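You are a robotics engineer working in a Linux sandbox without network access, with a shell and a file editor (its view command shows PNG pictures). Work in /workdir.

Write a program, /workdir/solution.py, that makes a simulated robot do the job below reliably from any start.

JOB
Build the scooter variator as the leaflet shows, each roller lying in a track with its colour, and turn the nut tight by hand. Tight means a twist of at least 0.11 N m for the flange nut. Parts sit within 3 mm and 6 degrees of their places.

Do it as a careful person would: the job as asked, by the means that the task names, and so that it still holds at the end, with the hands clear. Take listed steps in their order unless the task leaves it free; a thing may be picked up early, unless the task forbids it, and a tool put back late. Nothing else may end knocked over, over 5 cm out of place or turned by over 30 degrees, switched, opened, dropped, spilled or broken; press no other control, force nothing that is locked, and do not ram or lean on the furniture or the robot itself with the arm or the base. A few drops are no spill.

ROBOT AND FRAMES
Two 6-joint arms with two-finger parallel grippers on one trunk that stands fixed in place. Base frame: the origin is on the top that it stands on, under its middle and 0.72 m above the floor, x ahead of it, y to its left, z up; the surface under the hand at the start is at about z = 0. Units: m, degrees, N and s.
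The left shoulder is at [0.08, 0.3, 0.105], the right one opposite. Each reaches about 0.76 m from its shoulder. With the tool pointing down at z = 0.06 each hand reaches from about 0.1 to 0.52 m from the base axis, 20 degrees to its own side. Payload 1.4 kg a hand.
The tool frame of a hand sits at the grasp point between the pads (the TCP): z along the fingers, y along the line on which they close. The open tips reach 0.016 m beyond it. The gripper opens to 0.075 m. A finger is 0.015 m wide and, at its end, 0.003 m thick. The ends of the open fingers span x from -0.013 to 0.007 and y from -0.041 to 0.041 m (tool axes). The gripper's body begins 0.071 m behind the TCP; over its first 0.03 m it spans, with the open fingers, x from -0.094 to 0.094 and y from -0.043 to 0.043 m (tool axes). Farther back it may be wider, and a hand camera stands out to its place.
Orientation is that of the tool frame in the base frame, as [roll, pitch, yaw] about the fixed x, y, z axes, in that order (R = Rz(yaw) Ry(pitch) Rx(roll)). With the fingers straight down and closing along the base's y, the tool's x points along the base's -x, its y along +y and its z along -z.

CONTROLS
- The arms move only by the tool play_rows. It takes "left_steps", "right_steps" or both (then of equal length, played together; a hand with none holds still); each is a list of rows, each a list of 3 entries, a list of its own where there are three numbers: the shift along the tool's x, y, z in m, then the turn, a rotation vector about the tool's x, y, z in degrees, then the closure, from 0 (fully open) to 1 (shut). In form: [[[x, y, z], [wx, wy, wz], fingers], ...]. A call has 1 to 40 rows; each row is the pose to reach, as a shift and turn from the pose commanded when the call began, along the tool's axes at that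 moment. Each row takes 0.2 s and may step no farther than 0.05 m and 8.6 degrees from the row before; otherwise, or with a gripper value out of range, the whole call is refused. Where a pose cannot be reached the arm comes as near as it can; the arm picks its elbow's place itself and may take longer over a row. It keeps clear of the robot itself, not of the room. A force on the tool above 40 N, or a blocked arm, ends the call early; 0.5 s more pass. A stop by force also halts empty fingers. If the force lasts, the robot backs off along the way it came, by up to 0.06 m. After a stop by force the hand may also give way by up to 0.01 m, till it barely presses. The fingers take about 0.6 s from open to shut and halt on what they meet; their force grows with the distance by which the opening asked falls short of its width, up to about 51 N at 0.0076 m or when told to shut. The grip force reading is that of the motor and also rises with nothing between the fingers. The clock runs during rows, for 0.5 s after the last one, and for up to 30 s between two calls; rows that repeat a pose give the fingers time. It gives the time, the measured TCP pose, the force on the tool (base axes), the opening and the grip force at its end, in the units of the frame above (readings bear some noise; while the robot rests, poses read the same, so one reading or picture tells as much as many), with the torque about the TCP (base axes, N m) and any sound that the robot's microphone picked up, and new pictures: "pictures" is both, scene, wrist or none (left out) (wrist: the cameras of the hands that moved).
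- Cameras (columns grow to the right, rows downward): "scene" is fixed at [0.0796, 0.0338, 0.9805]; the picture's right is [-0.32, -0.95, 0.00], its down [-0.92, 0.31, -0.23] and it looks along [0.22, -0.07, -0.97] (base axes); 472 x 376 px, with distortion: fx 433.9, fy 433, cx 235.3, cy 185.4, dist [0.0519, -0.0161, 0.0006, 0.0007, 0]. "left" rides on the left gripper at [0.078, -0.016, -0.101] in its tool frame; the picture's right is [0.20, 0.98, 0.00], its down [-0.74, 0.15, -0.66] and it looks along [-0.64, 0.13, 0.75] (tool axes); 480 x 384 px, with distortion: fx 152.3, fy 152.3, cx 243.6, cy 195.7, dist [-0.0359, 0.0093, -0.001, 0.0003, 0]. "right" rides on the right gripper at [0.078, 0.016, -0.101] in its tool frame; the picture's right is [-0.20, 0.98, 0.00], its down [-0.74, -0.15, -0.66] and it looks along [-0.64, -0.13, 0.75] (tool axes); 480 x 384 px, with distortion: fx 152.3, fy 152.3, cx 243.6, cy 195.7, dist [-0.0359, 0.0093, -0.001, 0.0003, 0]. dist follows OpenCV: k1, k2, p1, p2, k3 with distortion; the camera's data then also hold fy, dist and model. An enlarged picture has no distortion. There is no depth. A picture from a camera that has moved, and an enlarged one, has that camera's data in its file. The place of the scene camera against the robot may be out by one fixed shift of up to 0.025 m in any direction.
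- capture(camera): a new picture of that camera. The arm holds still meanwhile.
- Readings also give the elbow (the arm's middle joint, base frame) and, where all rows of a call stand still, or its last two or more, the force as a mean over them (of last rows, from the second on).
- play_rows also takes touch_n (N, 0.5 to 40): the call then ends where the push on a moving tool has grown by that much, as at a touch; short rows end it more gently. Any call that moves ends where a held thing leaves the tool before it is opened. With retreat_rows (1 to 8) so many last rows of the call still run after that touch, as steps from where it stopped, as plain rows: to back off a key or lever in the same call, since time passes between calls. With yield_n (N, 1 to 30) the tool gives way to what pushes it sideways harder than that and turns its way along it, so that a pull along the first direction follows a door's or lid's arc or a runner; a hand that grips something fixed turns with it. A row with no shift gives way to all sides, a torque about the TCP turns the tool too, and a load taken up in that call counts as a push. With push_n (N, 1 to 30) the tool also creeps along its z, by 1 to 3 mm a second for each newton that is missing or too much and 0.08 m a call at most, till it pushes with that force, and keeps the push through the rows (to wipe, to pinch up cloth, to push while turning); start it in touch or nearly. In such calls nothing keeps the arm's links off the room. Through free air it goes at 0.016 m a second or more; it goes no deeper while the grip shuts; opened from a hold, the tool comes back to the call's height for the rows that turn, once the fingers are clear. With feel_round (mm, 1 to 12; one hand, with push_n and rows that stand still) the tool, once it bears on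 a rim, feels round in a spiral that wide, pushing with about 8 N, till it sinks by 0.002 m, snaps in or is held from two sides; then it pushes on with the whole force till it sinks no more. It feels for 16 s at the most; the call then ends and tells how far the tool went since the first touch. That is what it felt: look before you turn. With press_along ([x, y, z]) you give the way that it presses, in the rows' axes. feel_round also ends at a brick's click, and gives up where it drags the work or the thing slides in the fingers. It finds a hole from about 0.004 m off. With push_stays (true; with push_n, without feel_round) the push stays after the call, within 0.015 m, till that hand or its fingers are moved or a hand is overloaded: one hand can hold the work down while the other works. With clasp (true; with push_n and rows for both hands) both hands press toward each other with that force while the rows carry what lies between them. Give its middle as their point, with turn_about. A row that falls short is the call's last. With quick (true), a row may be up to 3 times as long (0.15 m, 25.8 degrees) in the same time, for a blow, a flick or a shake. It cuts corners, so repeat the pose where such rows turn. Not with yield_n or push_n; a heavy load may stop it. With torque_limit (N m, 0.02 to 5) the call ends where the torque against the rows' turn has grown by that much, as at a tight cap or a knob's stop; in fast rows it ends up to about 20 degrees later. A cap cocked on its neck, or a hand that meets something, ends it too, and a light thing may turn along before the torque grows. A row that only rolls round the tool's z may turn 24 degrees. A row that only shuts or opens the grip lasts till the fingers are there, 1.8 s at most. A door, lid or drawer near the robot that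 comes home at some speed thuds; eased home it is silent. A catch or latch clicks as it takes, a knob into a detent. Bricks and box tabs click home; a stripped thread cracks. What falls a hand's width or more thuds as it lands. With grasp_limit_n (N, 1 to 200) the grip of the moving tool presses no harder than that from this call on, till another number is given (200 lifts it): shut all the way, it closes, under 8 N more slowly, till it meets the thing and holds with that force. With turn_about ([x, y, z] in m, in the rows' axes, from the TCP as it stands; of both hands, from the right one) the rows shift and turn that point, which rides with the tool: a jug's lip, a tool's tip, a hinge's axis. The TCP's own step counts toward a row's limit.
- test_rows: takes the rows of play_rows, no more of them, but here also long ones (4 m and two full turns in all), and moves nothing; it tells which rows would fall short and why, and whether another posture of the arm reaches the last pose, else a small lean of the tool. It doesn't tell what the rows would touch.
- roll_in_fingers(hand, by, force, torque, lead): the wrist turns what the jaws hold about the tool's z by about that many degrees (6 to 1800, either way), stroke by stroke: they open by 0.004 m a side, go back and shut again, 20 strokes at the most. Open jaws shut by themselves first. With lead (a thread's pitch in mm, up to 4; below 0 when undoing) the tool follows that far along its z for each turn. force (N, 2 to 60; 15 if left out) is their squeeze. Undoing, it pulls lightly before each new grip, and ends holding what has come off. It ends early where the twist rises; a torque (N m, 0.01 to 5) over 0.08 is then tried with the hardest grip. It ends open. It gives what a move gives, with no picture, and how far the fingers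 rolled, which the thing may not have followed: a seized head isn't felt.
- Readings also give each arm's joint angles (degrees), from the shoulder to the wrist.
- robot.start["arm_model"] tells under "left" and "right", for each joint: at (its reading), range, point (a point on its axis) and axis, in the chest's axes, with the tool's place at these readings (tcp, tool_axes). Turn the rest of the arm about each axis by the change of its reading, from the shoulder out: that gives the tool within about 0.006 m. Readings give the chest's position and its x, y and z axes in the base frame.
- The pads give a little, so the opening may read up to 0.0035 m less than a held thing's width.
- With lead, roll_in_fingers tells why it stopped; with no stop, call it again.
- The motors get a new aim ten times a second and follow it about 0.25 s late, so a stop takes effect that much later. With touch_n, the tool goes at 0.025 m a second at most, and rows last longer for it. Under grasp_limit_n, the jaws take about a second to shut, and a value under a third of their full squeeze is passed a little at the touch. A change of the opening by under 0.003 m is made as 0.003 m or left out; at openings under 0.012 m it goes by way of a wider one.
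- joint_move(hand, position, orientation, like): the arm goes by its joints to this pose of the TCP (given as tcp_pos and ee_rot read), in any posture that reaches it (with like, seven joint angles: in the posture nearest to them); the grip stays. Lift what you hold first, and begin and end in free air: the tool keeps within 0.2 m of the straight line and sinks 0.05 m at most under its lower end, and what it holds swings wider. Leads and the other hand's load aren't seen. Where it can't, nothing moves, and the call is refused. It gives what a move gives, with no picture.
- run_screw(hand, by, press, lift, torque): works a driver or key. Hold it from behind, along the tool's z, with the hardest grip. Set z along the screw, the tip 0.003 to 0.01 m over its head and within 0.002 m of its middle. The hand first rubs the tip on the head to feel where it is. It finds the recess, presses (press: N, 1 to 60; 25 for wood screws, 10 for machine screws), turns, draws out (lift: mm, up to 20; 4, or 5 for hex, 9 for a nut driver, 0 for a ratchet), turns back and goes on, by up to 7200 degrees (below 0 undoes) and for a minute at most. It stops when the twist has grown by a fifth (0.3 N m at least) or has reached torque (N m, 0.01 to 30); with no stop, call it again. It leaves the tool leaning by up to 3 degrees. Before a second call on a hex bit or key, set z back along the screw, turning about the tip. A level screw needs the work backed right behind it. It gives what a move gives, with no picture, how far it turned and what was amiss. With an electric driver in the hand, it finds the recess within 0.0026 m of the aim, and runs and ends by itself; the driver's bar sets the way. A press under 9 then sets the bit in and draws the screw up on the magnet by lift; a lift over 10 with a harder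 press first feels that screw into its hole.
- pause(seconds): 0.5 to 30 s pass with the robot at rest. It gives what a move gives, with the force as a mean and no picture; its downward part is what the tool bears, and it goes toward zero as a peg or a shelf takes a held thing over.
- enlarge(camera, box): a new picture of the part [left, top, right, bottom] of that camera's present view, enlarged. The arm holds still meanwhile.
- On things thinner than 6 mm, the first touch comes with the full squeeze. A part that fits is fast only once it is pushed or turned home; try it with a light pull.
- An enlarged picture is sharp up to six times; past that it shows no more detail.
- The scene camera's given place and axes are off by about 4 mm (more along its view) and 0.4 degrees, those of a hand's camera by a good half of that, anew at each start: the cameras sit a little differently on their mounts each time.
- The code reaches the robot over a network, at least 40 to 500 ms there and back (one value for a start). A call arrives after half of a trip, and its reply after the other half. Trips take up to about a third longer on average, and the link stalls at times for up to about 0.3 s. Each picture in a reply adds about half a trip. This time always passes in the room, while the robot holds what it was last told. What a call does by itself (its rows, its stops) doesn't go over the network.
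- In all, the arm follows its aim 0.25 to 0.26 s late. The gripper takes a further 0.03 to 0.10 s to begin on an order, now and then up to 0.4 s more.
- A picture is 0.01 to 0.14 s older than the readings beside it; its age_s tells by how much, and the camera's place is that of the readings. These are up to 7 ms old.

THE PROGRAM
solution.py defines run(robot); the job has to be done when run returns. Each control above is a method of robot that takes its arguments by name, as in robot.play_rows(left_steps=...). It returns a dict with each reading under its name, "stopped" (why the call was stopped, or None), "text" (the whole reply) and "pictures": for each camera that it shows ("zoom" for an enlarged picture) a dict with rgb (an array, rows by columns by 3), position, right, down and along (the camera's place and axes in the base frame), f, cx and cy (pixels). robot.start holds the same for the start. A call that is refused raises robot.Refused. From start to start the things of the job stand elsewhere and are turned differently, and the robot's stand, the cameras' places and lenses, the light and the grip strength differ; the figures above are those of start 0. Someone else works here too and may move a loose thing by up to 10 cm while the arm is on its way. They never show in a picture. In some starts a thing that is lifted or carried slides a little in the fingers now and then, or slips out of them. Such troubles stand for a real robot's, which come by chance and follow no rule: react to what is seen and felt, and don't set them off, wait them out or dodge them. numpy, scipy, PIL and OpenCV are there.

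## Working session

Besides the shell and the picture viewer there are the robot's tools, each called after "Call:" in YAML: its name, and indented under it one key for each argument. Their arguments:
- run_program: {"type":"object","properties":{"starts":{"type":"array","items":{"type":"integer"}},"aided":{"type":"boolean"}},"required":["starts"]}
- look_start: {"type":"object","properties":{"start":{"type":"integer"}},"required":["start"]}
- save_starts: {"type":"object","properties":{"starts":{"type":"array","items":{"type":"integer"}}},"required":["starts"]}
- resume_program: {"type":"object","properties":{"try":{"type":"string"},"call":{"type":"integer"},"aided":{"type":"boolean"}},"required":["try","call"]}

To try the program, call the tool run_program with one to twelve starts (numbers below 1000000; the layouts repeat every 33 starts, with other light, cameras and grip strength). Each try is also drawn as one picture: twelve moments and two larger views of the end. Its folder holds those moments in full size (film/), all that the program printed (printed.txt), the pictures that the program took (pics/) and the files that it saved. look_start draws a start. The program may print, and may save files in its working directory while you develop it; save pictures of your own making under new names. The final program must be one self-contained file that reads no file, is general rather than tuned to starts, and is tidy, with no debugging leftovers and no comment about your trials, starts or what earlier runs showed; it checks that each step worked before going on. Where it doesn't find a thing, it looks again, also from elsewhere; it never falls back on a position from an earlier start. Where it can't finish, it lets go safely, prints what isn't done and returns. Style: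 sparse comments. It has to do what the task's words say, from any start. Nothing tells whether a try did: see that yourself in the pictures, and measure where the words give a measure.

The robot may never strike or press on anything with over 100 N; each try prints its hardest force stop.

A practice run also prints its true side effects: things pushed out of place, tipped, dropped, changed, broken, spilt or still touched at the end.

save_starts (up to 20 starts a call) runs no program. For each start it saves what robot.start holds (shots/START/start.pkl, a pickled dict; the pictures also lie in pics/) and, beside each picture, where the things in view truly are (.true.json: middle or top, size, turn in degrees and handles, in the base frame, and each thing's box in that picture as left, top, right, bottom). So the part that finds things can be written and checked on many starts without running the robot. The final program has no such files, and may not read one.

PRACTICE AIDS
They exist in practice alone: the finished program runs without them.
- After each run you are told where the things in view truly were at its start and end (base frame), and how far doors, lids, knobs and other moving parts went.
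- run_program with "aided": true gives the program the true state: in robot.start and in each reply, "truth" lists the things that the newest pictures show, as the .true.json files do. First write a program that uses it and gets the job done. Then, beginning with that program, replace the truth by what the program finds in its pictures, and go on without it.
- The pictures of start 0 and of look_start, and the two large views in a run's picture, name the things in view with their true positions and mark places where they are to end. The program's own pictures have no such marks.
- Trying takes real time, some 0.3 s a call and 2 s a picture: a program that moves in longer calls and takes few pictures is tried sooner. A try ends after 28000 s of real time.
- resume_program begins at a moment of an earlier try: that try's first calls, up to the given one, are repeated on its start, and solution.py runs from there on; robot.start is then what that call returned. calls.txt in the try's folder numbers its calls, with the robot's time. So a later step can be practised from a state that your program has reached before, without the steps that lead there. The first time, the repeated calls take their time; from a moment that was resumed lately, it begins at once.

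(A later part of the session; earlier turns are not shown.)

```bash
cd /workdir && mkdir -p old && cp solution.py old/solution_clean_061.py && cp -r src old/src_061 && grep -n "dbg\|checkpoint\|open(\|truth\|pickle" solution.py | head; sed -n 420,900p solution.py
```

```text
    def outline(self, shape, T, blockers=()):
        """The visible edge points of a shape at T, with their normals in the picture."""
        eye = inverse(T)[:3, 3]
        points, tangents = shape.edges(eye)
        seen = apply(T, points)
        pixels = self.project(seen)
        along = self.project(seen + 0.1 * MM * tangents @ T[:3, :3].T) - pixels
        keep = self.inside(pixels) & (seen[:, 2] > 0.02) & (norm(along) * seen[:, 2] > 0.025 * MM * self.focal[0])
        keep[keep] = ~shape.hides(eye, points[keep], -0.2 * MM)
        for other, U, grow in blockers:
            back = inverse(U)
            keep[keep] = ~other.hides(back[:3, 3], apply(back, seen[keep]), grow)
        return points[keep], unit(along[keep])[:, ::-1] * [1, -1]

    def contrast(self, shape, T):
        """The share of a shape's silhouette along which it differs from what lies around."""
        seen = apply(T, shape.edges(inverse(T)[:3, 3])[0])
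        corners = cv2.convexHull(self.project(seen).astype(np.float32))[:, 0]
        corners = np.vstack([corners, corners[:1]])
        run = np.r_[0, norm(np.diff(corners, axis=0)).cumsum()]
        rim = np.stack([np.interp(np.linspace(0, run[-1], 48, endpoint=False), run, c) for c in corners.T], -1)
        out = unit(rim - rim.mean(0)) * max(2, 1.8 * MM * self.focal[0] / seen[:, 2].mean())
        inner, outer = (np.log(self.sample(self.rgb, rim + k * out) + 6) for k in (-1, 1.5))
        return (norm(inner - outer) > 0.2).mean()

    def crossings(self, pixels, normals, reach):
        """Offsets and strengths of the three best edges across each normal."""
        offsets = np.arange(-np.ceil(reach) - 1, np.ceil(reach) + 1.1, 0.5)
        beside = normals[:, None, None, ::-1] * [1, -1] * np.array([-2.0, 0, 2])[:, None]
        grid = pixels[:, None, None] + offsets[:, None, None] * normals[:, None, None] + beside
        gx, gy = (self.sample(g, grid).mean(2) for g in self.slopes)
        nx, ny = normals[:, 0, None, None], normals[:, 1, None, None]
        across, along = norm(gx * nx + gy * ny), norm(gx * ny - gy * nx)
        a, b, c = across[:, :-2], across[:, 1:-1], across[:, 2:]
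        peak = (b > a) & (b >= c) & (b > 2.2 * self.grain) & (b > 1.8 * along[:, 1:-1])
        where = offsets[1:-1] + 0.25 * (a - c) / np.minimum(a - 2 * b + c, -1e-6) * peak
        strength = np.where(peak, b / self.grain, 0)
        best = np.argsort(-strength, 1)[:, :3]
        return np.take_along_axis(where, best, 1), np.take_along_axis(strength, best, 1)

    def match(self, shape, T, blockers, reach):
        """Rows of a least-squares fit: slopes by the pose, offsets of the nearest edges, weights."""
        points, normals = self.outline(shape, T, blockers)
        if not len(points):
            return np.zeros((0, 6)), np.zeros(0), np.zeros(0)
        seen = apply(T, points)
        where, strength = self.crossings(self.project(seen), normals, reach)
        worth = np.minimum(1, strength / 10) * np.minimum(1, 3 * strength / (strength[:, :1] + 1e-9))
        worth *= np.clip(1 - (where / (reach + 0.5)) ** 2, 0, 1) ** 2
        pick = np.arange(len(points)), worth.argmax(1)
        n = normals * self.focal / seen[:, 2:]
        slope = np.c_[n, -(n * seen[:, :2]).sum(1) / seen[:, 2]] @ T[:3, :3]
        return np.c_[slope, np.cross(points, slope)], where[pick], worth[pick]


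class View:
    """A picture in which poses are given in the frame of a thing that it shows, so that several can be used at once."""

    def __init__(self, picture, seen, blockers):
        self.picture, self.seen, self.blockers = picture, seen, blockers
        self.edges = np.array([picture.channel(k) for k in range(8)])

    def match(self, shape, T, blockers, reach):
        blockers = self.blockers + [(other, self.seen @ U, grow) for other, U, grow in blockers]
        return self.picture.match(shape, self.seen @ T, blockers, reach)

    def support(self, shape, T, steps):
        """How well a shape's edges show at T, shifted by each of the steps."""
        points, normals = (rows[::3] for rows in self.picture.outline(shape, self.seen @ T))
        bins = np.round(heading(normals) / 22.5).astype(int) % 8
        pixels = self.picture.project(apply(self.seen, apply(T, points) + steps[:, None]))
        u, v = np.moveaxis(np.round(pixels.clip(0, self.picture.size - 2) / 2).astype(int), -1, 0)
        return self.edges[bins, v, u].sum(1) / max(len(bins), 10)


class Fit:
    """A shape's pose in the camera's frame, refined on the edges in the pictures."""

    def __init__(self, pictures, shape, start, prior, covariance, blockers=(), reach=6):
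        known, T = np.linalg.inv(covariance), start
        for r in [reach] * 3 + [max(2.5, reach / 2)] * 3 + [2.5] * 2 + [1.5] * 2:
            rows = [p.match(shape, T, blockers, r) for p in pictures]
            J, offset, weight = (np.concatenate(c) for c in zip(*rows))
            # Errors along an edge go together, so many points count for little more than few.
            scaled = weight * min(1, 40 / (weight.sum() + 1e-9)) / 0.35 ** 2
            self.information = J.T @ (J * scaled[:, None])
            pull = J.T @ (scaled * offset) + known @ between(T, prior)
            T = T @ motion(np.linalg.solve(self.information + known, pull))
        self.pose, self.covariance = T, np.linalg.inv(self.information + known)
        self.count = int(((weight > 0.1) & (np.abs(offset) < 1)).sum())
        self.share = self.count / max(len(offset), 12)
        self.merit = self.count - 0.45 * max(len(offset), 12)

    def weight(self, noise):
        """What the fit tells, given errors of that covariance which more edges would not reduce."""
        return self.information @ np.linalg.inv(np.eye(6) + noise @ self.information)

    def fused(self, prior, covariance, radius):
        """The likeliest pose of a thing of that radius; its apparent size says little about how far off it is."""
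        sight = np.r_[inverse(self.pose)[:3, 3] * 0.1 * MM / radius, 0, 0, 0]
        weight = self.weight(spread(0.15, 0.2 * MM / radius / DEG) + np.outer(sight, sight))
        return prior @ motion(np.linalg.solve(weight + np.linalg.inv(covariance), weight @ between(prior, self.pose)))


def search(picture, shape, poses, reach, blockers=()):
    """Slides each pose across the picture by up to reach; gives (score, slid pose, pose), the best first."""
    results, channels = [], {}
    for T in poses:
        points, normals = picture.outline(shape, T, blockers)
        if len(points) < 12:
            continue
        some = np.linspace(0, len(points) - 1, min(len(points), 160)).astype(int)
        seen, normals = apply(T, points[some]), normals[some]
        depth = np.median(seen[:, 2])
        n = int(min(reach / depth * picture.focal[0], 300) / 2) + 1
        bins = np.round(np.arctan2(normals[:, 1], normals[:, 0]) / np.pi * 8).astype(int) % 8
        total = np.zeros((2 * n + 1, 2 * n + 1), np.float32)
        for (u, v), k in zip(np.round(picture.project(seen) / 2).astype(int), bins):
            if (k, n) not in channels:
                channels[k, n] = np.pad(picture.channel(k), n)
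            total += channels[k, n][v:v + 2 * n + 1, u:u + 2 * n + 1]
        v, u = np.unravel_index(total.argmax(), total.shape)
        slide = 2 * np.array([u - n, v - n]) / picture.focal * depth
        results.append((total[v, u] / max(len(seen), 30), shift(*slide) @ T, T))
    return sorted(results, key=lambda r: -r[0])


# ---------------------------------------------------------------- the parts

TIP = np.array([1.2, 0, 16]) * MM
DOWN = turn(Y, 180)
PITCHES = np.arange(-40, 41, 10.0)


def flat(poses):
    return np.reshape(poses, (-1, 4, 4))


def spins(step, axis=Z, period=360):
    return turn(axis, np.arange(0, period, step))


def upright(z0, z1, radius=0.0, half=(0, 0)):
    return Solid(pose(), z0, z1, radius, half)


class Grip:
    """Tool poses in a part's frame at which the pads hold it across a width, given in mm."""

    def __init__(self, width, holds):
        self.width, self.holds = width * MM, flat(holds)


def from_above(width, floor, step):
    """Grasps on a part's axis, with the lowest corner of the fingertips at a height of floor mm."""
    heights = (floor + 5.3 * np.abs(np.sin(PITCHES * DEG))) * MM
    holds = [spins(step) @ shift(z=z) @ DOWN @ turn(Y, pitch) @ shift(*-TIP) for z, pitch in zip(heights, PITCHES)]
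    return Grip(width, holds)


def from_around(width, height, frames):
    """Grasps from all sides that close along the y of one of the frames."""
    approaches = flat(flat(frames)[:, None] @ spins(10, Y))
    return Grip(width, shift(z=height * MM) @ approaches[:, None] @ spins(180) @ shift(*2 * MM * Z - TIP))


class Kind:
    """A sort of part. Its frame has z up as it lies in the variator. Sizes are given in mm.

    Its first grip serves to fit it, the others to turn it over. It looks the same after each of its symmetries.
    Its lies are the ways it can rest on a top: a tilt, and the period in which its look repeats with the yaw.
    Coming down to its seat, it may first touch at mouth above it, and it is let go at drop above it."""

    def __init__(self, name, shape, solids, grips, symmetries, lies, mouth, drop=0.0, axis=0 * Z, ups=(Z,)):
        self.name, self.shape, self.solids, self.grips, self.symmetries = name, shape, solids, grips, flat(symmetries)
        self.mouth, self.drop, self.axis, self.ups = mouth * MM, drop * MM, axis, np.array(ups)
        self.rise = max(self.mouth - self.drop + 0.01, 0.02)
        self.middle = (shape.points.max(0) + shape.points.min(0)) / 2 * Z
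        self.radius = norm(shape.points - self.middle).max()
        self.lies = [self.standing(spins(10, Z, period or 1) @ tilt) for tilt, period in lies]

    def standing(self, T):
        """The poses, shifted so that the part touches z = 0 with its middle over the origin."""
        lowest = np.minimum(apply(T, self.shape.points)[..., 2].min(-1), T[..., 2, 3])
        return pose(at=-apply(T, self.middle[None])[..., 0, :] * [1, 1, 0] - lowest[..., None] * Z) @ T

    def tilt(self, T):
        """Degrees by which the part is off lying as it has to."""
        return np.arccos((T[..., 2, :3] @ self.ups.T).max(-1).clip(-1, 1)) / DEG


def roller(colour):
    by_faces = Grip(14, spins(180)[:, None] @ DOWN @ turn(Y, PITCHES) @ shift(*2 * MM * Z - TIP))
    grips = [by_faces, from_around(18, 0, spins(15, Y, 180) @ turn(Z, 90))]
    return Kind(colour + " roller", roller_shape(), [Solid(turn(X, 90), -7, 7, 9)], grips,
                spins(180)[:, None] @ turn(Y, np.arange(-80, 81, 10)), [(pose(), 180), (turn(X, 90), 0)],
                8.5, 3.5, Y, spins(5, Y)[:, :3, 2])


def ring(name, inner, outer, height, bevel, floor, mouth, drop):
    grips = [from_above(2 * outer, floor, 15), from_around(2 * outer, height / 2, spins(15, Z, 180)),
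             from_around(height, height / 2, turn(X, 90))]
    return Kind(name, ring_shape(inner, outer, height, bevel), [upright(0, height, outer)], grips, spins(15),
                [(pose(), 0), (turn(Y, 90), 180)], mouth, drop, Z, (Z, -Z))


SLEEVE = ring("sleeve", 7.18, 10.55, 39.2, 0.9, 28, 72, 4)
RED, GREEN = roller("red"), roller("green")
PROPPED = flat(turn(Y, [10, 20, 30])[:, None] @ spins(30, Z, 120))
PLATE = Kind("ramp plate", plate_shape(), [upright(0, 3.4, 51), upright(0, 11, 14)], [from_above(28, 5, 15)],
             spins(120), [(pose(), 120)] + [(tilt, 360) for tilt in PROPPED], 33)
PIECE = Kind("slide piece", piece_shape(), [upright(0, 17, half=(7, 9))],
             [from_above(18, 9.5, 180), from_around(18, 9.5, pose()), from_around(14, 9.5, turn(Z, 90))], pose(),
             [(tilt, 360) for tilt in (*spins(90, Y), turn(X, 90), turn(X, -90))], 12.5)
SPACER = ring("spacer", 7.18, 12.98, 8, 0.35, 2, 22, 0)
NUT = Kind("nut", nut_shape(), [upright(0, 2.4, 12), upright(0, 12, 9)],
           [from_above(17, 5.4, 60), from_around(24, 1.5, spins(15, Z, 180))], spins(60),
           [(pose(), 60), (turn(X, 111), 360), (DOWN, 60)], 7.6)
STOCK = {SLEEVE: 1, RED: 3, GREEN: 3, PLATE: 1, PIECE: 3, SPACER: 1, NUT: 1}
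ROLLERS = RED, GREEN
GROOVE = 10.2 * MM
FIXTURE = fixture_shape()

TRACK_SEATS = turn(Z, TRACKS) @ shift(25 * MM, 0, 53 * MM)
SEATS = {SLEEVE: [shift(z=22.8 * MM)], PLATE: [turn(Z, FINS[0]) @ shift(z=62 * MM)], SPACER: [shift(z=73 * MM)],
         PIECE: turn(Z, FINS) @ shift(42.5 * MM, 0, 57.7 * MM), NUT: [shift(z=87.5 * MM)]}


class Part:
    def __init__(self, kind, T):
        self.kind, self.pose = kind, T

    def middle(self):
        return apply(self.pose, self.kind.middle)

    def heights(self):
        return apply(self.pose, self.kind.shape.points)[:, 2]

    def solids(self):
        return [solid.moved(self.pose) for solid in self.kind.solids]


# ---------------------------------------------------------------- kinematics

# Joints: base turn, shoulder, elbow, wrist pitch, wrist yaw, roll; degrees, the same way round on both arms.
LOW = np.array([-145, -88, -58, -88, -88, -118.0])
HIGH = np.array([145, 118, 85, 88, 88, 118.0])
AXES = [Z, Y, Y, Y, -Z, X]
LINKS = [shift(0.02), shift(z=0.264), shift(0.245, 0, 0.06), shift(0.074), pose(),
         shift(0.1662, 0, -0.044) @ turn(Y, 90)]


def chain(base, q):
    """The frames of the six joints and of the tool."""
    frames, T = [], base
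    for i in range(6):
        frames.append(T @ turn(AXES[i], q[..., i]))
        T = frames[-1] @ LINKS[i]
    return frames + [T]


def solve(base, tool):
    """Joint angles for a tool pose; NaN where it is too far off."""
    wrist = inverse(base) @ tool @ inverse(LINKS[5])
    swing = heading(wrist[..., :3, 3])
    wrist = shift(-LINKS[0][0, 3]) @ turn(Z, -swing) @ wrist
    pitch = np.arctan2(-wrist[..., 2, 0], wrist[..., 0, 0])
    yaw = -np.arcsin(wrist[..., 1, 0].clip(-1, 1)) / DEG
    roll = heading((turn(Z, yaw) @ turn(Y, -pitch / DEG) @ wrist)[..., 1:3, 1])
    out, up = wrist[..., 0, 3] - LINKS[3][0, 3] * np.cos(pitch), wrist[..., 2, 3] + LINKS[3][0, 3] * np.sin(pitch)
    upper, fore = norm(LINKS[1][:3, 3]), norm(LINKS[2][:3, 3])
    cosine = (out ** 2 + up ** 2 - upper ** 2 - fore ** 2) / (2 * upper * fore)
    bend = np.where(np.abs(cosine) < 1, np.arccos(cosine.clip(-1, 1)), np.nan)
    shoulder = (np.arctan2(out, up) - np.arctan2(fore * np.sin(bend), upper + fore * np.cos(bend))) / DEG
    elbow = (bend - np.arctan2(LINKS[2][0, 3], LINKS[2][2, 3])) / DEG
    return np.stack([swing, shoulder, elbow, pitch / DEG - shoulder - elbow, yaw, roll], -1)


def leeway(q):
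    """Degrees to the nearest joint limit."""
    return np.nan_to_num(np.minimum(q - LOW, HIGH - q).min(-1), nan=-99)


class Linkage:
    """Where an arm truly is for its readings: joint offsets, sag, the base's and the camera's seat."""
    SAG = np.array([0, 1.5, -1, 10, 11, 0])
    DOUBT = np.r_[[2.5] * 6, 0, 1.5, 2, 5, 6, 8, [3 * MM] * 3, [0.8 * DEG] * 3, [2 * MM] * 3, [0.3 * DEG] * 3]

    def __init__(self, base, mount, errors):
        self.offsets, self.sag = errors[:6], self.SAG + errors[6:12]
        self.base, self.mount = base @ motion(errors[12:18]), mount @ motion(errors[18:])

    def _bend(self, q):
        frames = chain(pose(), q)
        weight = (frames[6] @ shift(-0.02, 0, -0.12))[..., :3, 3]
        levers = [(np.cross(Z, weight - frame[..., :3, 3]) * (frame[..., :3, :3] @ axis)).sum(-1)
                  for frame, axis in zip(frames, AXES)]
        return self.offsets + self.sag * np.stack(levers, -1)

    def frames(self, q):
        return chain(self.base, q + self._bend(q))

    def tool(self, q):
        return self.frames(q)[-1]

    def joints(self, tool):
        q = solve(self.base, tool)
        return q - self._bend(q - self._bend(q))


class Calibration:
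    """A Kalman filter. A model is a function that gives a pose in a camera's frame for a state."""

    def __init__(self):
        self.state, self.covariance = np.zeros(0), np.zeros((0, 0))

    def enrol(self, doubt):
        n = len(self.state)
        self.state = np.r_[self.state, 0 * doubt]
        self.covariance = np.pad(self.covariance, (0, len(doubt))) + np.diag(np.r_[np.zeros(n), doubt ** 2])
        return slice(n, len(self.state))

    def _slopes(self, model):
        T = model(self.state)
        return T, np.array([between(T, model(self.state + e)) / 1e-5 for e in 1e-5 * np.eye(len(self.state))]).T

    def expect(self, model):
        T, J = self._slopes(model)
        return T, J @ self.covariance @ J.T

    def learn(self, model, fit, noise):
        """noise is what the model leaves unexplained, as a covariance in the camera's frame."""
        carry = adjoint(inverse(fit.pose))
        weight = fit.weight(carry @ noise @ carry.T)
        before = self.state
        for _ in range(2):
            T, J = self._slopes(model)
            gain = self.covariance @ J.T @ np.linalg.solve(np.eye(6) + weight @ J @ self.covariance @ J.T, weight)
            self.state = before + gain @ (between(T, fit.pose) + J @ (self.state - before))
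        self.covariance -= gain @ J @ self.covariance
        self.covariance = (self.covariance + self.covariance.T) / 2


# ---------------------------------------------------------------- cameras

class Eye:
    """A camera whose true pose the calibration learns."""
    NOISE = spread(0.35, 0.1)

    def __init__(self, robot, name, calibration):
        self.robot, self.name, self.calibration = robot, name, calibration
        self.lens = Picture(robot.start["pictures"][name])

    def blockers(self):
        return []

    def capture(self):
        return Picture(self.robot.capture(camera=self.name)["pictures"][self.name])

    def zoom(self, point, radius):
        seen, size = apply(inverse(self.camera()), point), self.lens.size
        half = size / 2 * np.clip(radius * norm(seen) / seen[2] ** 2 * self.lens.focal[1] / (size[1] / 2), 1 / 6, 1)
        centre = np.clip(self.lens.project(seen), half, size - half)
        box = np.round([centre - half, centre + half]).astype(int).ravel().tolist()
        return Picture(self.robot.enlarge(camera=self.name, box=box)["pictures"]["zoom"])

    def onto(self, point, height):
        """Where the line of sight through a point meets that height."""
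        eye = self.camera()[:3, 3]
        return eye + (point - eye) * (height - eye[2]) / (point[2] - eye[2])

    def doubt(self, T):
        """How unsure the camera's own pose makes a thing at T."""
        seen, covariance = self.calibration.expect(lambda state: inverse(self.camera(state)) @ T)
        carry = adjoint(inverse(seen))
        return covariance + carry @ self.NOISE @ carry.T

    def locate(self, picture, shape, groups, reach, tries=2, free=False):
        """Fits a shape near the likeliest poses of each group; unless free, at their height and tilt.

        Gives the best fit, with its place in the base frame."""
        camera, blockers, middle = self.camera(), self.blockers(), shape.points.mean(0)
        slack = spread([10, 10, 6], 12) if free else spread([10, 10, 0.3], [0.3, 0.3, 10])

        def levelled(seen, start):
            T = camera @ seen
            rot = turn(Z, rotvec(T @ inverse(start))[2] / DEG) @ pose(start[:3, :3])
            return shift(*self.onto(apply(T, middle), apply(start, middle)[2]) - apply(rot, middle)) @ rot

        fits, found = [], []
        for poses in groups:
            found += search(picture, shape, inverse(camera) @ poses, reach, blockers)[:tries]
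        for _, seen, start in found:
            start = camera @ start
            for _, seen, _ in search(picture, shape, [inverse(camera) @ levelled(seen, start)], reach / 2, blockers):
                T = levelled(seen, start)
                carry, seen = adjoint(pose(T[:3, :3].T)), inverse(camera) @ T
                fit = Fit([picture], shape, seen, seen, self.doubt(T) + carry @ slack @ carry.T, blockers)
                fit.place = camera @ fit.pose if free else levelled(fit.pose, start)
                fits.append(fit)
        return max(fits, key=lambda fit: fit.merit, default=None)


class SceneCamera(Eye):
    NOISE = spread(1, 0.05)

    def __init__(self, robot, calibration):
        super().__init__(robot, "scene", calibration)
        self.slot = calibration.enrol(np.r_[[12 * MM] * 3, [0.4 * DEG] * 3])

    def camera(self, state=None):
        return self.lens.stated @ motion((self.calibration.state if state is None else state)[self.slot])


# ---------------------------------------------------------------- arms

OPEN = 0.075
LOOKOUT = (-25, 15, 80)


class Arm(Eye):
    """Moves by joint angles, which it turns into rows; q is where the joints read, aim where they are told to be."""

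    def __init__(self, robot, side, calibration):
        super().__init__(robot, side, calibration)
        self.outward = 1 if side == "left" else -1
        self.base = shift(*robot.start["chest position"]) @ shift(0.06, 0.3 * self.outward)
        self.rest = np.r_[60 * self.outward, LOOKOUT, 0, 0]
        self.note(robot.start)
        self.mount = inverse(chain(self.base, self.q)[-1]) @ self.lens.stated
        self.slot = calibration.enrol(Linkage.DOUBT)
        self.aim, self.closure = self.q, 0.0
        self.load, self.width, self.grasped, self.depth_bias = None, 0.0, None, None

    def note(self, reply):
        rot = Rotation.from_euler("xyz", reply[self.name + "_ee_rot"], degrees=True).as_matrix()
        self.q = solve(self.base, pose(rot, reply[self.name + "_tcp_pos"]))
        self.opening, self.twist = reply[self.name + "_gripper_width"], reply[self.name + "_torque"][2]
        self.posture = list(reply[self.name + "_joint angles"])
        return reply

    def linkage(self, state=None):
        return Linkage(self.base, self.mount, (self.calibration.state if state is None else state)[self.slot])

    def tool(self):
        return self.linkage().tool(self.q)

    def camera(self, state=None):
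        linkage = self.linkage(state)
        return linkage.tool(self.q) @ linkage.mount

    def blockers(self):
        """The fingers and what they hold."""
        tool = inverse(self.linkage().mount)
        held = [(self.load.kind.shape, tool @ self.load.pose, 1 * MM)] if self.load else []
        return [(finger_shape(self.opening), tool, 1 * MM)] + held

    def anchor(self):
        """Makes the commanded pose known again."""
        T = chain(self.base, self.aim)[-1]
        angles = Rotation.from_matrix(T[:3, :3]).as_euler("xyz", degrees=True)
        with suppress(self.robot.Refused):
            self.note(self.robot.joint_move(hand=self.name, position=T[:3, 3].tolist(), orientation=angles.tolist(),
                                            like=self.posture))

    def play(self, waypoints, pace=0.035, **options):
        aims = [self.aim]
        for q in np.clip(waypoints, LOW, HIGH):
            tools = chain(self.base, np.linspace(aims[-1], q, 11))[-1]
            steps = np.array([between(a, b) for a, b in zip(tools, tools[1:])])
            rows = int(10 * max(norm(steps[:, :3]).max() / pace, norm(steps[:, 3:]).max() / (7.5 * DEG))) + 1
            aims += list(np.linspace(aims[-1], q, rows + 1)[1:])
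        aims = np.array(aims[1:])
        for first in range(0, len(aims), 40):
            here, some = chain(self.base, self.aim)[-1], aims[first:first + 40]
            steps = [between(here, T) for T in chain(self.base, some)[-1]]
            rows = [[s[:3].tolist(), (s[3:] / DEG).tolist(), self.closure] for s in steps]
            reply = self.note(self.robot.play_rows(**{self.name + "_steps": rows}, **options))
            self.aim, refused = some[-1], "out of reach" in reply["text"]
            if reply["stopped"] or refused:
```

Call:
run_program:
  starts: [550,551,552,553,554,555,556,557,558,559,560]

```text
start 550: the program ran to its end; ended at 1387 s after 1060 calls; force stops 0; side effects: none; picture: runs/061_start550/film.png
truly, at the start (base frame, m): long steel sleeve middle [-0.002, -0.154, 0.019], turned -170.0 degrees; red roller middle [0.226, 0.248, 0.019], turned -174.0 degrees; red roller middle [0.231, 0.194, 0.019], turned -174.0 degrees; red roller middle [0.237, 0.139, 0.019], turned -174.0 degrees; green roller middle [0.336, 0.265, 0.019], turned 166.0 degrees; green roller middle [0.322, 0.212, 0.019], turned 166.0 degrees; green roller middle [0.308, 0.159, 0.019], turned 166.0 degrees; notched ramp plate middle [0.289, -0.313, 0.006], turned 153.0 degrees; white slide piece middle [0.357, -0.033, 0.009], turned -71.0 degrees; white slide piece middle [0.334, 0.025, 0.009], turned -102.0 degrees; short black spacer middle [0.067, -0.101, 0.004], turned 2.0 degrees; flange nut middle [0.263, -0.121, 0.006], turned -158.0 degrees; grooved roller strip middle [0.322, 0.212, 0.006], turned -104.0 degrees; grooved roller strip middle [0.231, 0.194, 0.006], turned -84.0 degrees; belt spray can middle [0.575, 0.5, 0.095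], turned -65.0 degrees; leaflet middle [0.486, 0.026, 0.133], turned -90.0 degrees
truly, at the end (base frame, m): long steel sleeve middle [0.195, 0.0, 0.043], turned 179.0 degrees; red roller middle [0.195, -0.024, 0.053], turned -89.0 degrees; red roller middle [0.174, 0.012, 0.053], turned 150.0 degrees; red roller middle [0.216, 0.012, 0.053], turned 29.0 degrees; green roller middle [0.216, -0.012, 0.053], turned 150.0 degrees; green roller middle [0.195, 0.024, 0.053], turned 89.0 degrees; green roller middle [0.174, -0.012, 0.053], turned -150.0 degrees; notched ramp plate middle [0.195, 0.0, 0.068], turned 29.0 degrees; white slide piece middle [0.216, -0.037, 0.067], turned -61.0 degrees; white slide piece middle [0.153, 0.0, 0.067], turned 180.0 degrees; white slide piece middle [0.216, 0.036, 0.067], turned 60.0 degrees; short black spacer middle [0.195, 0.0, 0.078], turned 25.0 degrees; flange nut middle [0.195, 0.0, 0.088], turned 87.0 degrees; grooved roller strip middle [0.231, 0.194, 0.006], turned -84.0 degrees; grooved roller strip middle [0.322, 0.212, 0.006], turned -104.0 degrees
Setback: the nut slipped
The variator is built and its nut is tight.

start 551: the program ran to its end; ended at 1123 s after 876 calls; force stops 0; side effects: none; picture: runs/061_start551/film.png
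truly, at the start (base frame, m): long steel sleeve middle [0.464, -0.108, 0.019], turned -36.0 degrees; red roller middle [0.184, 0.148, 0.019], turned 161.0 degrees; red roller middle [0.166, 0.096, 0.019], turned 161.0 degrees; red roller middle [0.148, 0.044, 0.019], turned 161.0 degrees; green roller middle [0.399, 0.155, 0.019], turned -148.0 degrees; green roller middle [0.428, 0.109, 0.019], turned -148.0 degrees; green roller middle [0.457, 0.062, 0.019], turned -148.0 degrees; notched ramp plate middle [0.383, -0.268, 0.006], turned -140.0 degrees; white slide piece middle [0.167, -0.19, 0.009], turned -12.0 degrees; white slide piece middle [0.118, -0.219, 0.009], turned 23.0 degrees; white slide piece middle [0.195, -0.256, 0.009], turned -25.0 degrees; short black spacer middle [0.252, -0.284, 0.004], turned 26.0 degrees; flange nut middle [0.191, -0.351, 0.006], turned 19.0 degrees; grooved roller strip middle [0.428, 0.109, 0.006], turned -58.0 degrees; leaflet middle [0.609, -0.135, 0.133], turned -90.0 degrees; belt spray can middle [0.675, 0.4, 0.095], turned -65.0 degrees
truly, at the end (base frame, m): long steel sleeve middle [0.295, -0.1, 0.043], turned -22.0 degrees; red roller middle [0.317, -0.088, 0.053], turned 30.0 degrees; red roller middle [0.295, -0.124, 0.053], turned -89.0 degrees; red roller middle [0.274, -0.088, 0.053], turned 148.0 degrees; green roller middle [0.295, -0.075, 0.053], turned -89.0 degrees; green roller middle [0.315, -0.112, 0.053], turned 150.0 degrees; green roller middle [0.274, -0.112, 0.053], turned -151.0 degrees; notched ramp plate middle [0.295, -0.1, 0.068], turned -91.0 degrees; white slide piece middle [0.316, -0.137, 0.067], turned -60.0 degrees; white slide piece middle [0.253, -0.1, 0.067], turned -180.0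 degrees; white slide piece middle [0.316, -0.064, 0.067], turned 60.0 degrees; short black spacer middle [0.295, -0.1, 0.078], turned 174.0 degrees; flange nut middle [0.295, -0.1, 0.088], turned 28.0 degrees; grooved roller strip middle [0.166, 0.096, 0.006], turned -109.0 degrees
The variator is built and its nut is tight.

start 552: the program ran to its end; ended at 1113 s after 874 calls; force stops 0; side effects: none; picture: runs/061_start552/film.png
truly, at the start (base frame, m): long steel sleeve middle [0.401, 0.153, 0.019], turned 75.0 degrees; red roller middle [0.188, 0.337, 0.019], turned 180.0 degrees; red roller middle [0.188, 0.282, 0.019], turned 180.0 degrees; red roller middle [0.187, 0.227, 0.019], turned 180.0 degrees; green roller middle [0.353, 0.4, 0.019], turned 156.0 degrees; green roller middle [0.331, 0.349, 0.019], turned 156.0 degrees; green roller middle [0.308, 0.299, 0.019], turned 156.0 degrees; notched ramp plate middle [0.361, -0.221, 0.006], turned -162.0 degrees; white slide piece middle [0.407, -0.013, 0.009], turned 98.0 degrees; white slide piece middle [0.345, -0.029, 0.009], turned 106.0 degrees; white slide piece middle [0.15, -0.039, 0.009], turned -150.0 degrees; short black spacer middle [0.275, -0.053, 0.004], turned -8.0 degrees; flange nut middle [0.072, 0.043, 0.006], turned -117.0 degrees; grooved roller strip middle [0.33, 0.349, 0.006], turned -114.0 degrees; grooved roller strip middle [0.188, 0.282, 0.006], turned -90.0 degrees; leaflet middle [0.576, 0.131, 0.133], turned -89.0 degrees
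truly, at the end (base frame, m): long steel sleeve middle [0.245, 0.1, 0.043], turned 58.0 degrees; red roller middle [0.245, 0.076, 0.053], turned -88.0 degrees; red roller middle [0.266, 0.112, 0.053], turned -151.0 degrees; red roller middle [0.224, 0.112, 0.053], turned 150.0 degrees; green roller middle [0.266, 0.088, 0.053], turned -28.0 degrees; green roller middle [0.245, 0.124, 0.053], turned 90.0 degrees; green roller middle [0.224, 0.088, 0.053], turned -150.0 degrees; notched ramp plate middle [0.245, 0.1, 0.068], turned -91.0 degrees; white slide piece middle [0.266, 0.063, 0.067], turned -61.0 degrees; white slide piece middle [0.202, 0.1, 0.067], turned 179.0 degrees; white slide piece middle [0.266, 0.136, 0.067], turned 60.0 degrees; short black spacer middle [0.245, 0.1, 0.078], turned -146.0 degrees; flange nut middle [0.245, 0.1, 0.088], turned -32.0 degrees; grooved roller strip middle [0.188, 0.282, 0.006], turned -90.0 degrees; grooved roller strip middle [0.33, 0.349, 0.006], turned -114.0 degrees
The variator is built and its nut is tight.

start 553: the program ran to its end; ended at 1092 s after 833 calls; force stops 0; side effects: none; picture: runs/061_start553/film.png
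truly, at the start (base frame, m): long steel sleeve middle [0.341, -0.223, 0.019], turned -172.0 degrees; red roller middle [0.216, 0.294, 0.019], turned 160.0 degrees; red roller middle [0.197, 0.242, 0.019], turned 160.0 degrees; red roller middle [0.179, 0.19, 0.019], turned 160.0 degrees; green roller middle [0.346, 0.202, 0.019], turned -143.0 degrees; green roller middle [0.379, 0.159, 0.019], turned -143.0 degrees; green roller middle [0.413, 0.115, 0.019], turned -143.0 degrees; notched ramp plate middle [0.448, -0.301, 0.006], turned -177.0 degrees; white slide piece middle [0.263, -0.332, 0.009], turned 141.0 degrees; white slide piece middle [0.386, 0.032, 0.009], turned 163.0 degrees; white slide piece middle [0.273, -0.133, 0.009], turned -176.0 degrees; short black spacer middle [0.437, -0.023, 0.004], turned -122.0 degrees; flange nut middle [0.28, -0.405, 0.006], turned 2.0 degrees; grooved roller strip middle [0.379, 0.158, 0.006], turned -53.0 degrees; grooved roller strip middle [0.197, 0.242, 0.006], turned -110.0 degrees; belt spray can middle [0.675, 0.5, 0.095], turned -65.0 degrees
truly, at the end (base frame, m): long steel sleeve middle [0.295, 0.0, 0.043], turned -158.0 degrees; red roller middle [0.273, 0.012, 0.053], turned 150.0 degrees; red roller middle [0.295, -0.025, 0.053], turned -90.0 degrees; red roller middle [0.316, 0.013, 0.053], turned -149.0 degrees; green roller middle [0.274, -0.012, 0.053], turned -150.0 degrees; green roller middle [0.295, 0.024, 0.053], turned 91.0 degrees; green roller middle [0.316, -0.012, 0.053], turned -30.0 degrees; notched ramp plate middle [0.295, 0.0, 0.068], turned -90.0 degrees; white slide piece middle [0.316, -0.036, 0.067], turned -61.0 degrees; white slide piece middle [0.316, 0.036, 0.067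], turned 60.0 degrees; white slide piece middle [0.253, 0.0, 0.067], turned -180.0 degrees; short black spacer middle [0.295, 0.0, 0.078], turned -95.0 degrees; flange nut middle [0.295, 0.0, 0.088], turned 92.0 degrees; grooved roller strip middle [0.197, 0.242, 0.006], turned -110.0 degrees; grooved roller strip middle [0.379, 0.158, 0.006], turned -53.0 degrees
Setback: the slide piece is not where it was
The variator is built and its nut is tight.

start 554: the program ran to its end; ended at 1742 s after 1089 calls; force stops 0; side effects: none; picture: runs/061_start554/film.png
truly, at the start (base frame, m): long steel sleeve middle [0.425, -0.065, 0.019], turned -77.0 degrees; red roller middle [0.227, 0.294, 0.019], turned -166.0 degrees; green roller middle [0.382, 0.316, 0.019], turned 175.0 degrees; green roller middle [0.377, 0.261, 0.019], turned 175.0 degrees; green roller middle [0.372, 0.206, 0.019], turned 175.0 degrees; notched ramp plate middle [0.414, -0.331, 0.006], turned 78.0 degrees; white slide piece middle [0.443, 0.105, 0.009], turned 13.0 degrees; white slide piece middle [0.419, -0.212, 0.009], turned -24.0 degrees; white slide piece middle [0.356, -0.228, 0.009], turned 57.0 degrees; short black spacer middle [0.451, 0.002, 0.004], turned -46.0 degrees; flange nut middle [0.176, -0.118, 0.006], turned -118.0 degrees; grooved roller strip middle [0.377, 0.261, 0.006], turned -95.0 degrees; grooved roller strip middle [0.241, 0.241, 0.006], turned -76.0 degrees; leaflet middle [0.592, 0.029, 0.133], turned -91.0 degrees; belt spray can middle [0.675, 0.5, 0.095], turned -65.0 degrees
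truly, at the end (base frame, m): long steel sleeve middle [0.295, 0.0, 0.043], turned -46.0 degrees; red roller middle [0.295, -0.025, 0.053], turned 91.0 degrees; red roller middle [0.274, 0.012, 0.053], turned 151.0 degrees; red roller middle [0.317, 0.012, 0.053], turned 30.0 degrees; green roller middle [0.295, 0.024, 0.053], turned 90.0 degrees; green roller middle [0.274, -0.012, 0.053], turned -150.0 degrees; green roller middle [0.317, -0.012, 0.053], turned 150.0 degrees; notched ramp plate middle [0.295, 0.0, 0.068], turned -90.0 degrees; white slide piece middle [0.252, 0.0, 0.067], turned 179.0 degrees; white slide piece middle [0.316, 0.036, 0.067], turned 60.0 degrees; white slide piece middle [0.316, -0.036, 0.067], turned -60.0 degrees; short black spacer middle [0.295, 0.0, 0.078], turned -63.0 degrees; flange nut middle [0.295, 0.0, 0.088], turned 150.0 degrees; grooved roller strip middle [0.241, 0.241, 0.006], turned -76.0 degrees; grooved roller strip middle [0.377, 0.261, 0.006], turned -95.0 degrees
Setback: the ramp plate slipped
Setback: the slide piece is not where it was
The variator is built and its nut is tight.

start 555: the program ran to its end; ended at 1331 s after 866 calls; force stops 0; side effects: none; picture: runs/061_start555/film.png
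truly, at the start (base frame, m): long steel sleeve middle [0.457, 0.13, 0.019], turned -136.0 degrees; red roller middle [0.163, 0.302, 0.019], turned 168.0 degrees; red roller middle [0.152, 0.249, 0.019], turned 168.0 degrees; green roller middle [0.394, 0.348, 0.019], turned 179.0 degrees; green roller middle [0.393, 0.293, 0.019], turned 179.0 degrees; green roller middle [0.391, 0.238, 0.019], turned 179.0 degrees; notched ramp plate middle [0.454, -0.168, 0.006], turned -180.0 degrees; white slide piece middle [0.114, -0.109, 0.009], turned 103.0 degrees; white slide piece middle [0.471, -0.019, 0.009], turned -141.0 degrees; white slide piece middle [0.136, -0.249, 0.009], turned -94.0 degrees; short black spacer middle [0.344, -0.065, 0.004], turned 146.0 degrees; flange nut middle [0.22, -0.181, 0.006], turned 155.0 degrees; grooved roller strip middle [0.393, 0.293, 0.006], turned -91.0 degrees; grooved roller strip middle [0.163, 0.302, 0.006], turned -102.0 degrees; leaflet middle [0.624, 0.1, 0.133], turned -90.0 degrees; belt spray can middle [0.675, 0.6, 0.095], turned -65.0 degrees
truly, at the end (base frame, m): long steel sleeve middle [0.295, 0.1, 0.043], turned -153.0 degrees; red roller middle [0.316, 0.112, 0.053], turned -150.0 degrees; green roller middle [0.316, 0.088, 0.053], turned 150.0 degrees; green roller middle [0.274, 0.088, 0.053], turned -153.0 degrees; green roller middle [0.295, 0.124, 0.053], turned 90.0 degrees; notched ramp plate middle [0.295, 0.1, 0.068], turned -91.0 degrees; white slide piece middle [0.317, 0.137, 0.067], turned 60.0 degrees; white slide piece middle [0.253, 0.1, 0.067], turned 180.0 degrees; white slide piece middle [0.317, 0.062, 0.067], turned -61.0 degrees; short black spacer middle [0.295, 0.1, 0.078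], turned 159.0 degrees; flange nut middle [0.295, 0.1, 0.088], turned 147.0 degrees; grooved roller strip middle [0.164, 0.302, 0.006], turned -102.0 degrees; grooved roller strip middle [0.393, 0.293, 0.006], turned -91.0 degrees
The variator is built and its nut is tight.

start 556: the program ran to its end; ended at 1120 s after 921 calls; force stops 0; side effects: none; picture: runs/061_start556/film.png
truly, at the start (base frame, m): long steel sleeve middle [0.481, -0.023, 0.019], turned -19.0 degrees; red roller middle [0.23, 0.185, 0.019], turned 151.0 degrees; red roller middle [0.204, 0.137, 0.019], turned 151.0 degrees; red roller middle [0.177, 0.089, 0.019], turned 151.0 degrees; green roller middle [0.351, 0.208, 0.019], turned -156.0 degrees; green roller middle [0.373, 0.158, 0.019], turned -156.0 degrees; green roller middle [0.395, 0.108, 0.019], turned -156.0 degrees; notched ramp plate middle [0.404, -0.385, 0.006], turned -152.0 degrees; white slide piece middle [0.152, -0.336, 0.009], turned -149.0 degrees; white slide piece middle [0.446, -0.184, 0.009], turned -154.0 degrees; white slide piece middle [0.43, -0.281, 0.009], turned -125.0 degrees; short black spacer middle [0.154, -0.261, 0.004], turned -9.0 degrees; flange nut middle [0.13, -0.207, 0.006], turned -156.0 degrees; grooved roller strip middle [0.373, 0.158, 0.006], turned -66.0 degrees; grooved roller strip middle [0.204, 0.137, 0.006], turned -119.0 degrees; belt spray can middle [0.675, 0.4, 0.095], turned -65.0 degrees
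truly, at the end (base frame, m): red roller middle [0.316, -0.087, 0.053], turned -150.0 degrees; red roller middle [0.295, -0.125, 0.053], turned -90.0 degrees; red roller middle [0.274, -0.087, 0.053], turned 149.0 degrees; green roller middle [0.295, -0.076, 0.053], turned -89.0 degrees; green roller middle [0.274, -0.112, 0.053], turned -150.0 degrees; green roller middle [0.316, -0.112, 0.053], turned -30.0 degrees; notched ramp plate middle [0.295, -0.1, 0.068], turned -90.0 degrees; white slide piece middle [0.316, -0.064, 0.067], turned 60.0 degrees; white slide piece middle [0.253, -0.1, 0.067], turned -180.0 degrees; white slide piece middle [0.316, -0.136, 0.067], turned -60.0 degrees; short black spacer middle [0.295, -0.1, 0.078], turned 154.0 degrees; flange nut middle [0.295, -0.1, 0.088], turned 148.0 degrees; grooved roller strip middle [0.204, 0.137, 0.006], turned -119.0 degrees; grooved roller strip middle [0.373, 0.158, 0.006], turned -66.0 degrees
The variator is built and its nut is tight.

start 557: the program ran to its end; ended at 1240 s after 932 calls; force stops 0; side effects: none; picture: runs/061_start557/film.png
truly, at the start (base frame, m): long steel sleeve middle [0.174, -0.245, 0.019], turned 18.0 degrees; red roller middle [0.256, 0.438, 0.019], turned 174.0 degrees; red roller middle [0.251, 0.384, 0.019], turned 174.0 degrees; red roller middle [0.245, 0.329, 0.019], turned 174.0 degrees; green roller middle [0.395, 0.399, 0.019], turned 172.0 degrees; green roller middle [0.387, 0.344, 0.019], turned 172.0 degrees; green roller middle [0.379, 0.29, 0.019], turned 172.0 degrees; notched ramp plate middle [0.314, -0.02, 0.006], turned -53.0 degrees; white slide piece middle [0.417, 0.192, 0.009], turned 158.0 degrees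; white slide piece middle [0.438, -0.173, 0.009], turned 19.0 degrees; short black spacer middle [0.101, -0.007, 0.004], turned 5.0 degrees; flange nut middle [0.089, -0.07, 0.006], turned 127.0 degrees; grooved roller strip middle [0.386, 0.344, 0.006], turned -98.0 degrees; grooved roller strip middle [0.25, 0.384, 0.006], turned -96.0 degrees; leaflet middle [0.554, 0.07, 0.133], turned -91.0 degrees; belt spray can middle [0.625, 0.65, 0.095], turned -65.0 degrees
truly, at the end (base frame, m): red roller middle [0.224, 0.163, 0.053], turned 150.0 degrees; red roller middle [0.266, 0.162, 0.053], turned 30.0 degrees; red roller middle [0.245, 0.126, 0.053], turned -89.0 degrees; green roller middle [0.225, 0.138, 0.053], turned -150.0 degrees; green roller middle [0.267, 0.138, 0.053], turned 150.0 degrees; green roller middle [0.245, 0.174, 0.053], turned 89.0 degrees; notched ramp plate middle [0.245, 0.15, 0.068], turned -90.0 degrees; white slide piece middle [0.266, 0.186, 0.067], turned 60.0 degrees; white slide piece middle [0.203, 0.15, 0.067], turned 179.0 degrees; white slide piece middle [0.266, 0.113, 0.067], turned -60.0 degrees; short black spacer middle [0.245, 0.15, 0.078], turned 3.0 degrees; flange nut middle [0.245, 0.15, 0.088], turned 89.0 degrees; grooved roller strip middle [0.25, 0.384, 0.006], turned -96.0 degrees; grooved roller strip middle [0.386, 0.344, 0.006], turned -98.0 degrees
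Setback: the slide piece can't reach its seat as it is held
The variator is built and its nut is tight.

start 558: the program ran to its end; ended at 1394 s after 916 calls; force stops 0; side effects: none; picture: runs/061_start558/film.png
truly, at the start (base frame, m): long steel sleeve middle [0.355, 0.033, 0.019], turned 176.0 degrees; red roller middle [0.252, 0.357, 0.019], turned -168.0 degrees; red roller middle [0.264, 0.304, 0.019], turned -168.0 degrees; red roller middle [0.276, 0.25, 0.019], turned -168.0 degrees; green roller middle [0.35, 0.319, 0.019], turned 178.0 degrees; green roller middle [0.348, 0.264, 0.019], turned 178.0 degrees; green roller middle [0.347, 0.209, 0.019], turned 178.0 degrees; notched ramp plate middle [0.3, -0.194, 0.006], turned -8.0 degrees; white slide piece middle [0.154, 0.12, 0.009], turned -69.0 degrees; white slide piece middle [0.185, -0.193, 0.009], turned -31.0 degrees; white slide piece middle [0.386, -0.116, 0.009], turned -105.0 degrees; short black spacer middle [0.44, 0.09, 0.004], turned 45.0 degrees; flange nut middle [0.128, -0.197, 0.006], turned 160.0 degrees; grooved roller strip middle [0.348, 0.264, 0.006], turned -92.0 degrees; grooved roller strip middle [0.264, 0.304, 0.006], turned -78.0 degrees; leaflet middle [0.58, 0.098, 0.133], turned -91.0 degrees
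truly, at the end (base frame, m): long steel sleeve middle [0.245, 0.05, 0.043], turned 175.0 degrees; red roller middle [0.267, 0.062, 0.053], turned 30.0 degrees; red roller middle [0.224, 0.062, 0.053], turned 149.0 degrees; green roller middle [0.224, 0.038, 0.053], turned -150.0 degrees; green roller middle [0.245, 0.075, 0.053], turned -90.0 degrees; green roller middle [0.267, 0.038, 0.053], turned 150.0 degrees; notched ramp plate middle [0.245, 0.05, 0.068], turned -90.0 degrees; white slide piece middle [0.266, 0.086, 0.067], turned 60.0 degrees; white slide piece middle [0.203, 0.05, 0.067], turned 180.0 degrees; white slide piece middle [0.266, 0.013, 0.067], turned -60.0 degrees; short black spacer middle [0.245, 0.05, 0.078], turned -122.0 degrees; flange nut middle [0.245, 0.05, 0.088], turned -30.0 degrees; grooved roller strip middle [0.264, 0.304, 0.006], turned -78.0 degrees; grooved roller strip middle [0.348, 0.264, 0.006], turned -92.0 degrees
The variator is built and its nut is tight.

start 559: the program ran to its end; ended at 1068 s after 812 calls; force stops 0; side effects: none; picture: runs/061_start559/film.png
truly, at the start (base frame, m): long steel sleeve middle [0.189, -0.095, 0.019], turned -176.0 degrees; red roller middle [0.211, 0.285, 0.019], turned 170.0 degrees; red roller middle [0.201, 0.231, 0.019], turned 170.0 degrees; red roller middle [0.192, 0.177, 0.019], turned 170.0 degrees; green roller middle [0.368, 0.274, 0.019], turned 179.0 degrees; green roller middle [0.368, 0.219, 0.019], turned 179.0 degrees; green roller middle [0.367, 0.164, 0.019], turned 179.0 degrees; notched ramp plate middle [0.19, -0.327, 0.006], turned -136.0 degrees; white slide piece middle [0.437, -0.04, 0.009], turned 50.0 degrees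; white slide piece middle [0.263, -0.16, 0.009], turned -100.0 degrees; white slide piece middle [0.303, -0.133, 0.009], turned -143.0 degrees; short black spacer middle [0.302, -0.204, 0.004], turned 34.0 degrees; flange nut middle [0.186, -0.186, 0.006], turned -21.0 degrees; grooved roller strip middle [0.367, 0.219, 0.006], turned -91.0 degrees; grooved roller strip middle [0.201, 0.231, 0.006], turned -100.0 degrees; leaflet middle [0.576, -0.111, 0.133], turned -94.0 degrees
truly, at the end (base frame, m): long steel sleeve middle [0.295, 0.0, 0.043], turned 170.0 degrees; red roller middle [0.295, -0.025, 0.053], turned -89.0 degrees; red roller middle [0.273, 0.012, 0.053], turned 150.0 degrees; red roller middle [0.316, 0.012, 0.053], turned 29.0 degrees; green roller middle [0.275, -0.012, 0.053], turned -151.0 degrees; green roller middle [0.295, 0.024, 0.053], turned 90.0 degrees; green roller middle [0.316, -0.012, 0.053], turned -30.0 degrees; notched ramp plate middle [0.295, 0.0, 0.068], turned -91.0 degrees; white slide piece middle [0.316, 0.036, 0.067], turned 60.0 degrees; white slide piece middle [0.316, -0.036, 0.067], turned -60.0 degrees; white slide piece middle [0.252, 0.0, 0.067], turned -180.0 degrees; short black spacer middle [0.295, 0.0, 0.078], turned -88.0 degrees; flange nut middle [0.295, 0.0, 0.088], turned -150.0 degrees; grooved roller strip middle [0.201, 0.231, 0.006], turned -100.0 degrees; grooved roller strip middle [0.367, 0.219, 0.006], turned -91.0 degrees
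The variator is built and its nut is tight.

start 560: the program ran to its end; ended at 1454 s after 897 calls; force stops 0; side effects: none; picture: runs/061_start560/film.png
truly, at the start (base frame, m): long steel sleeve middle [0.118, 0.103, 0.019], turned -95.0 degrees; red roller middle [0.246, 0.353, 0.019], turned -165.0 degrees; red roller middle [0.26, 0.3, 0.019], turned -165.0 degrees; green roller middle [0.37, 0.361, 0.019], turned -176.0 degrees; green roller middle [0.374, 0.306, 0.019], turned -176.0 degrees; green roller middle [0.377, 0.251, 0.019], turned -176.0 degrees; notched ramp plate middle [0.432, 0.028, 0.006], turned 91.0 degrees; white slide piece middle [0.116, -0.191, 0.009], turned -173.0 degrees; white slide piece middle [0.354, -0.234, 0.009], turned 43.0 degrees; white slide piece middle [0.309, -0.086, 0.009], turned -34.0 degrees; short black spacer middle [0.37, -0.158, 0.004], turned 12.0 degrees; flange nut middle [0.188, -0.023, 0.006], turned 175.0 degrees; grooved roller strip middle [0.374, 0.306, 0.006], turned -86.0 degrees; grooved roller strip middle [0.246, 0.353, 0.006], turned -75.0 degrees; leaflet middle [0.607, 0.109, 0.133], turned -94.0 degrees; belt spray can middle [0.675, 0.6, 0.095], turned -65.0 degrees
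truly, at the end (base frame, m): long steel sleeve middle [0.295, 0.1, 0.043], turned 53.0 degrees; red roller middle [0.317, 0.112, 0.053], turned 30.0 degrees; red roller middle [0.295, 0.076, 0.053], turned -90.0 degrees; red roller middle [0.273, 0.112, 0.053], turned 150.0 degrees; green roller middle [0.295, 0.125, 0.053], turned -90.0 degrees; green roller middle [0.274, 0.088, 0.053], turned -151.0 degrees; green roller middle [0.316, 0.087, 0.053], turned 150.0 degrees; notched ramp plate middle [0.295, 0.1, 0.068], turned -91.0 degrees; white slide piece middle [0.316, 0.136, 0.067], turned 60.0 degrees; white slide piece middle [0.253, 0.1, 0.067], turned 180.0 degrees; white slide piece middle [0.316, 0.063, 0.067], turned -60.0 degrees; short black spacer middle [0.295, 0.1, 0.078], turned 24.0 degrees; flange nut middle [0.295, 0.1, 0.088], turned -152.0 degrees; grooved roller strip middle [0.246, 0.353, 0.006], turned -75.0 degrees; grooved roller strip middle [0.374, 0.306, 0.006], turned -86.0 degrees
The variator is built and its nut is tight.
```

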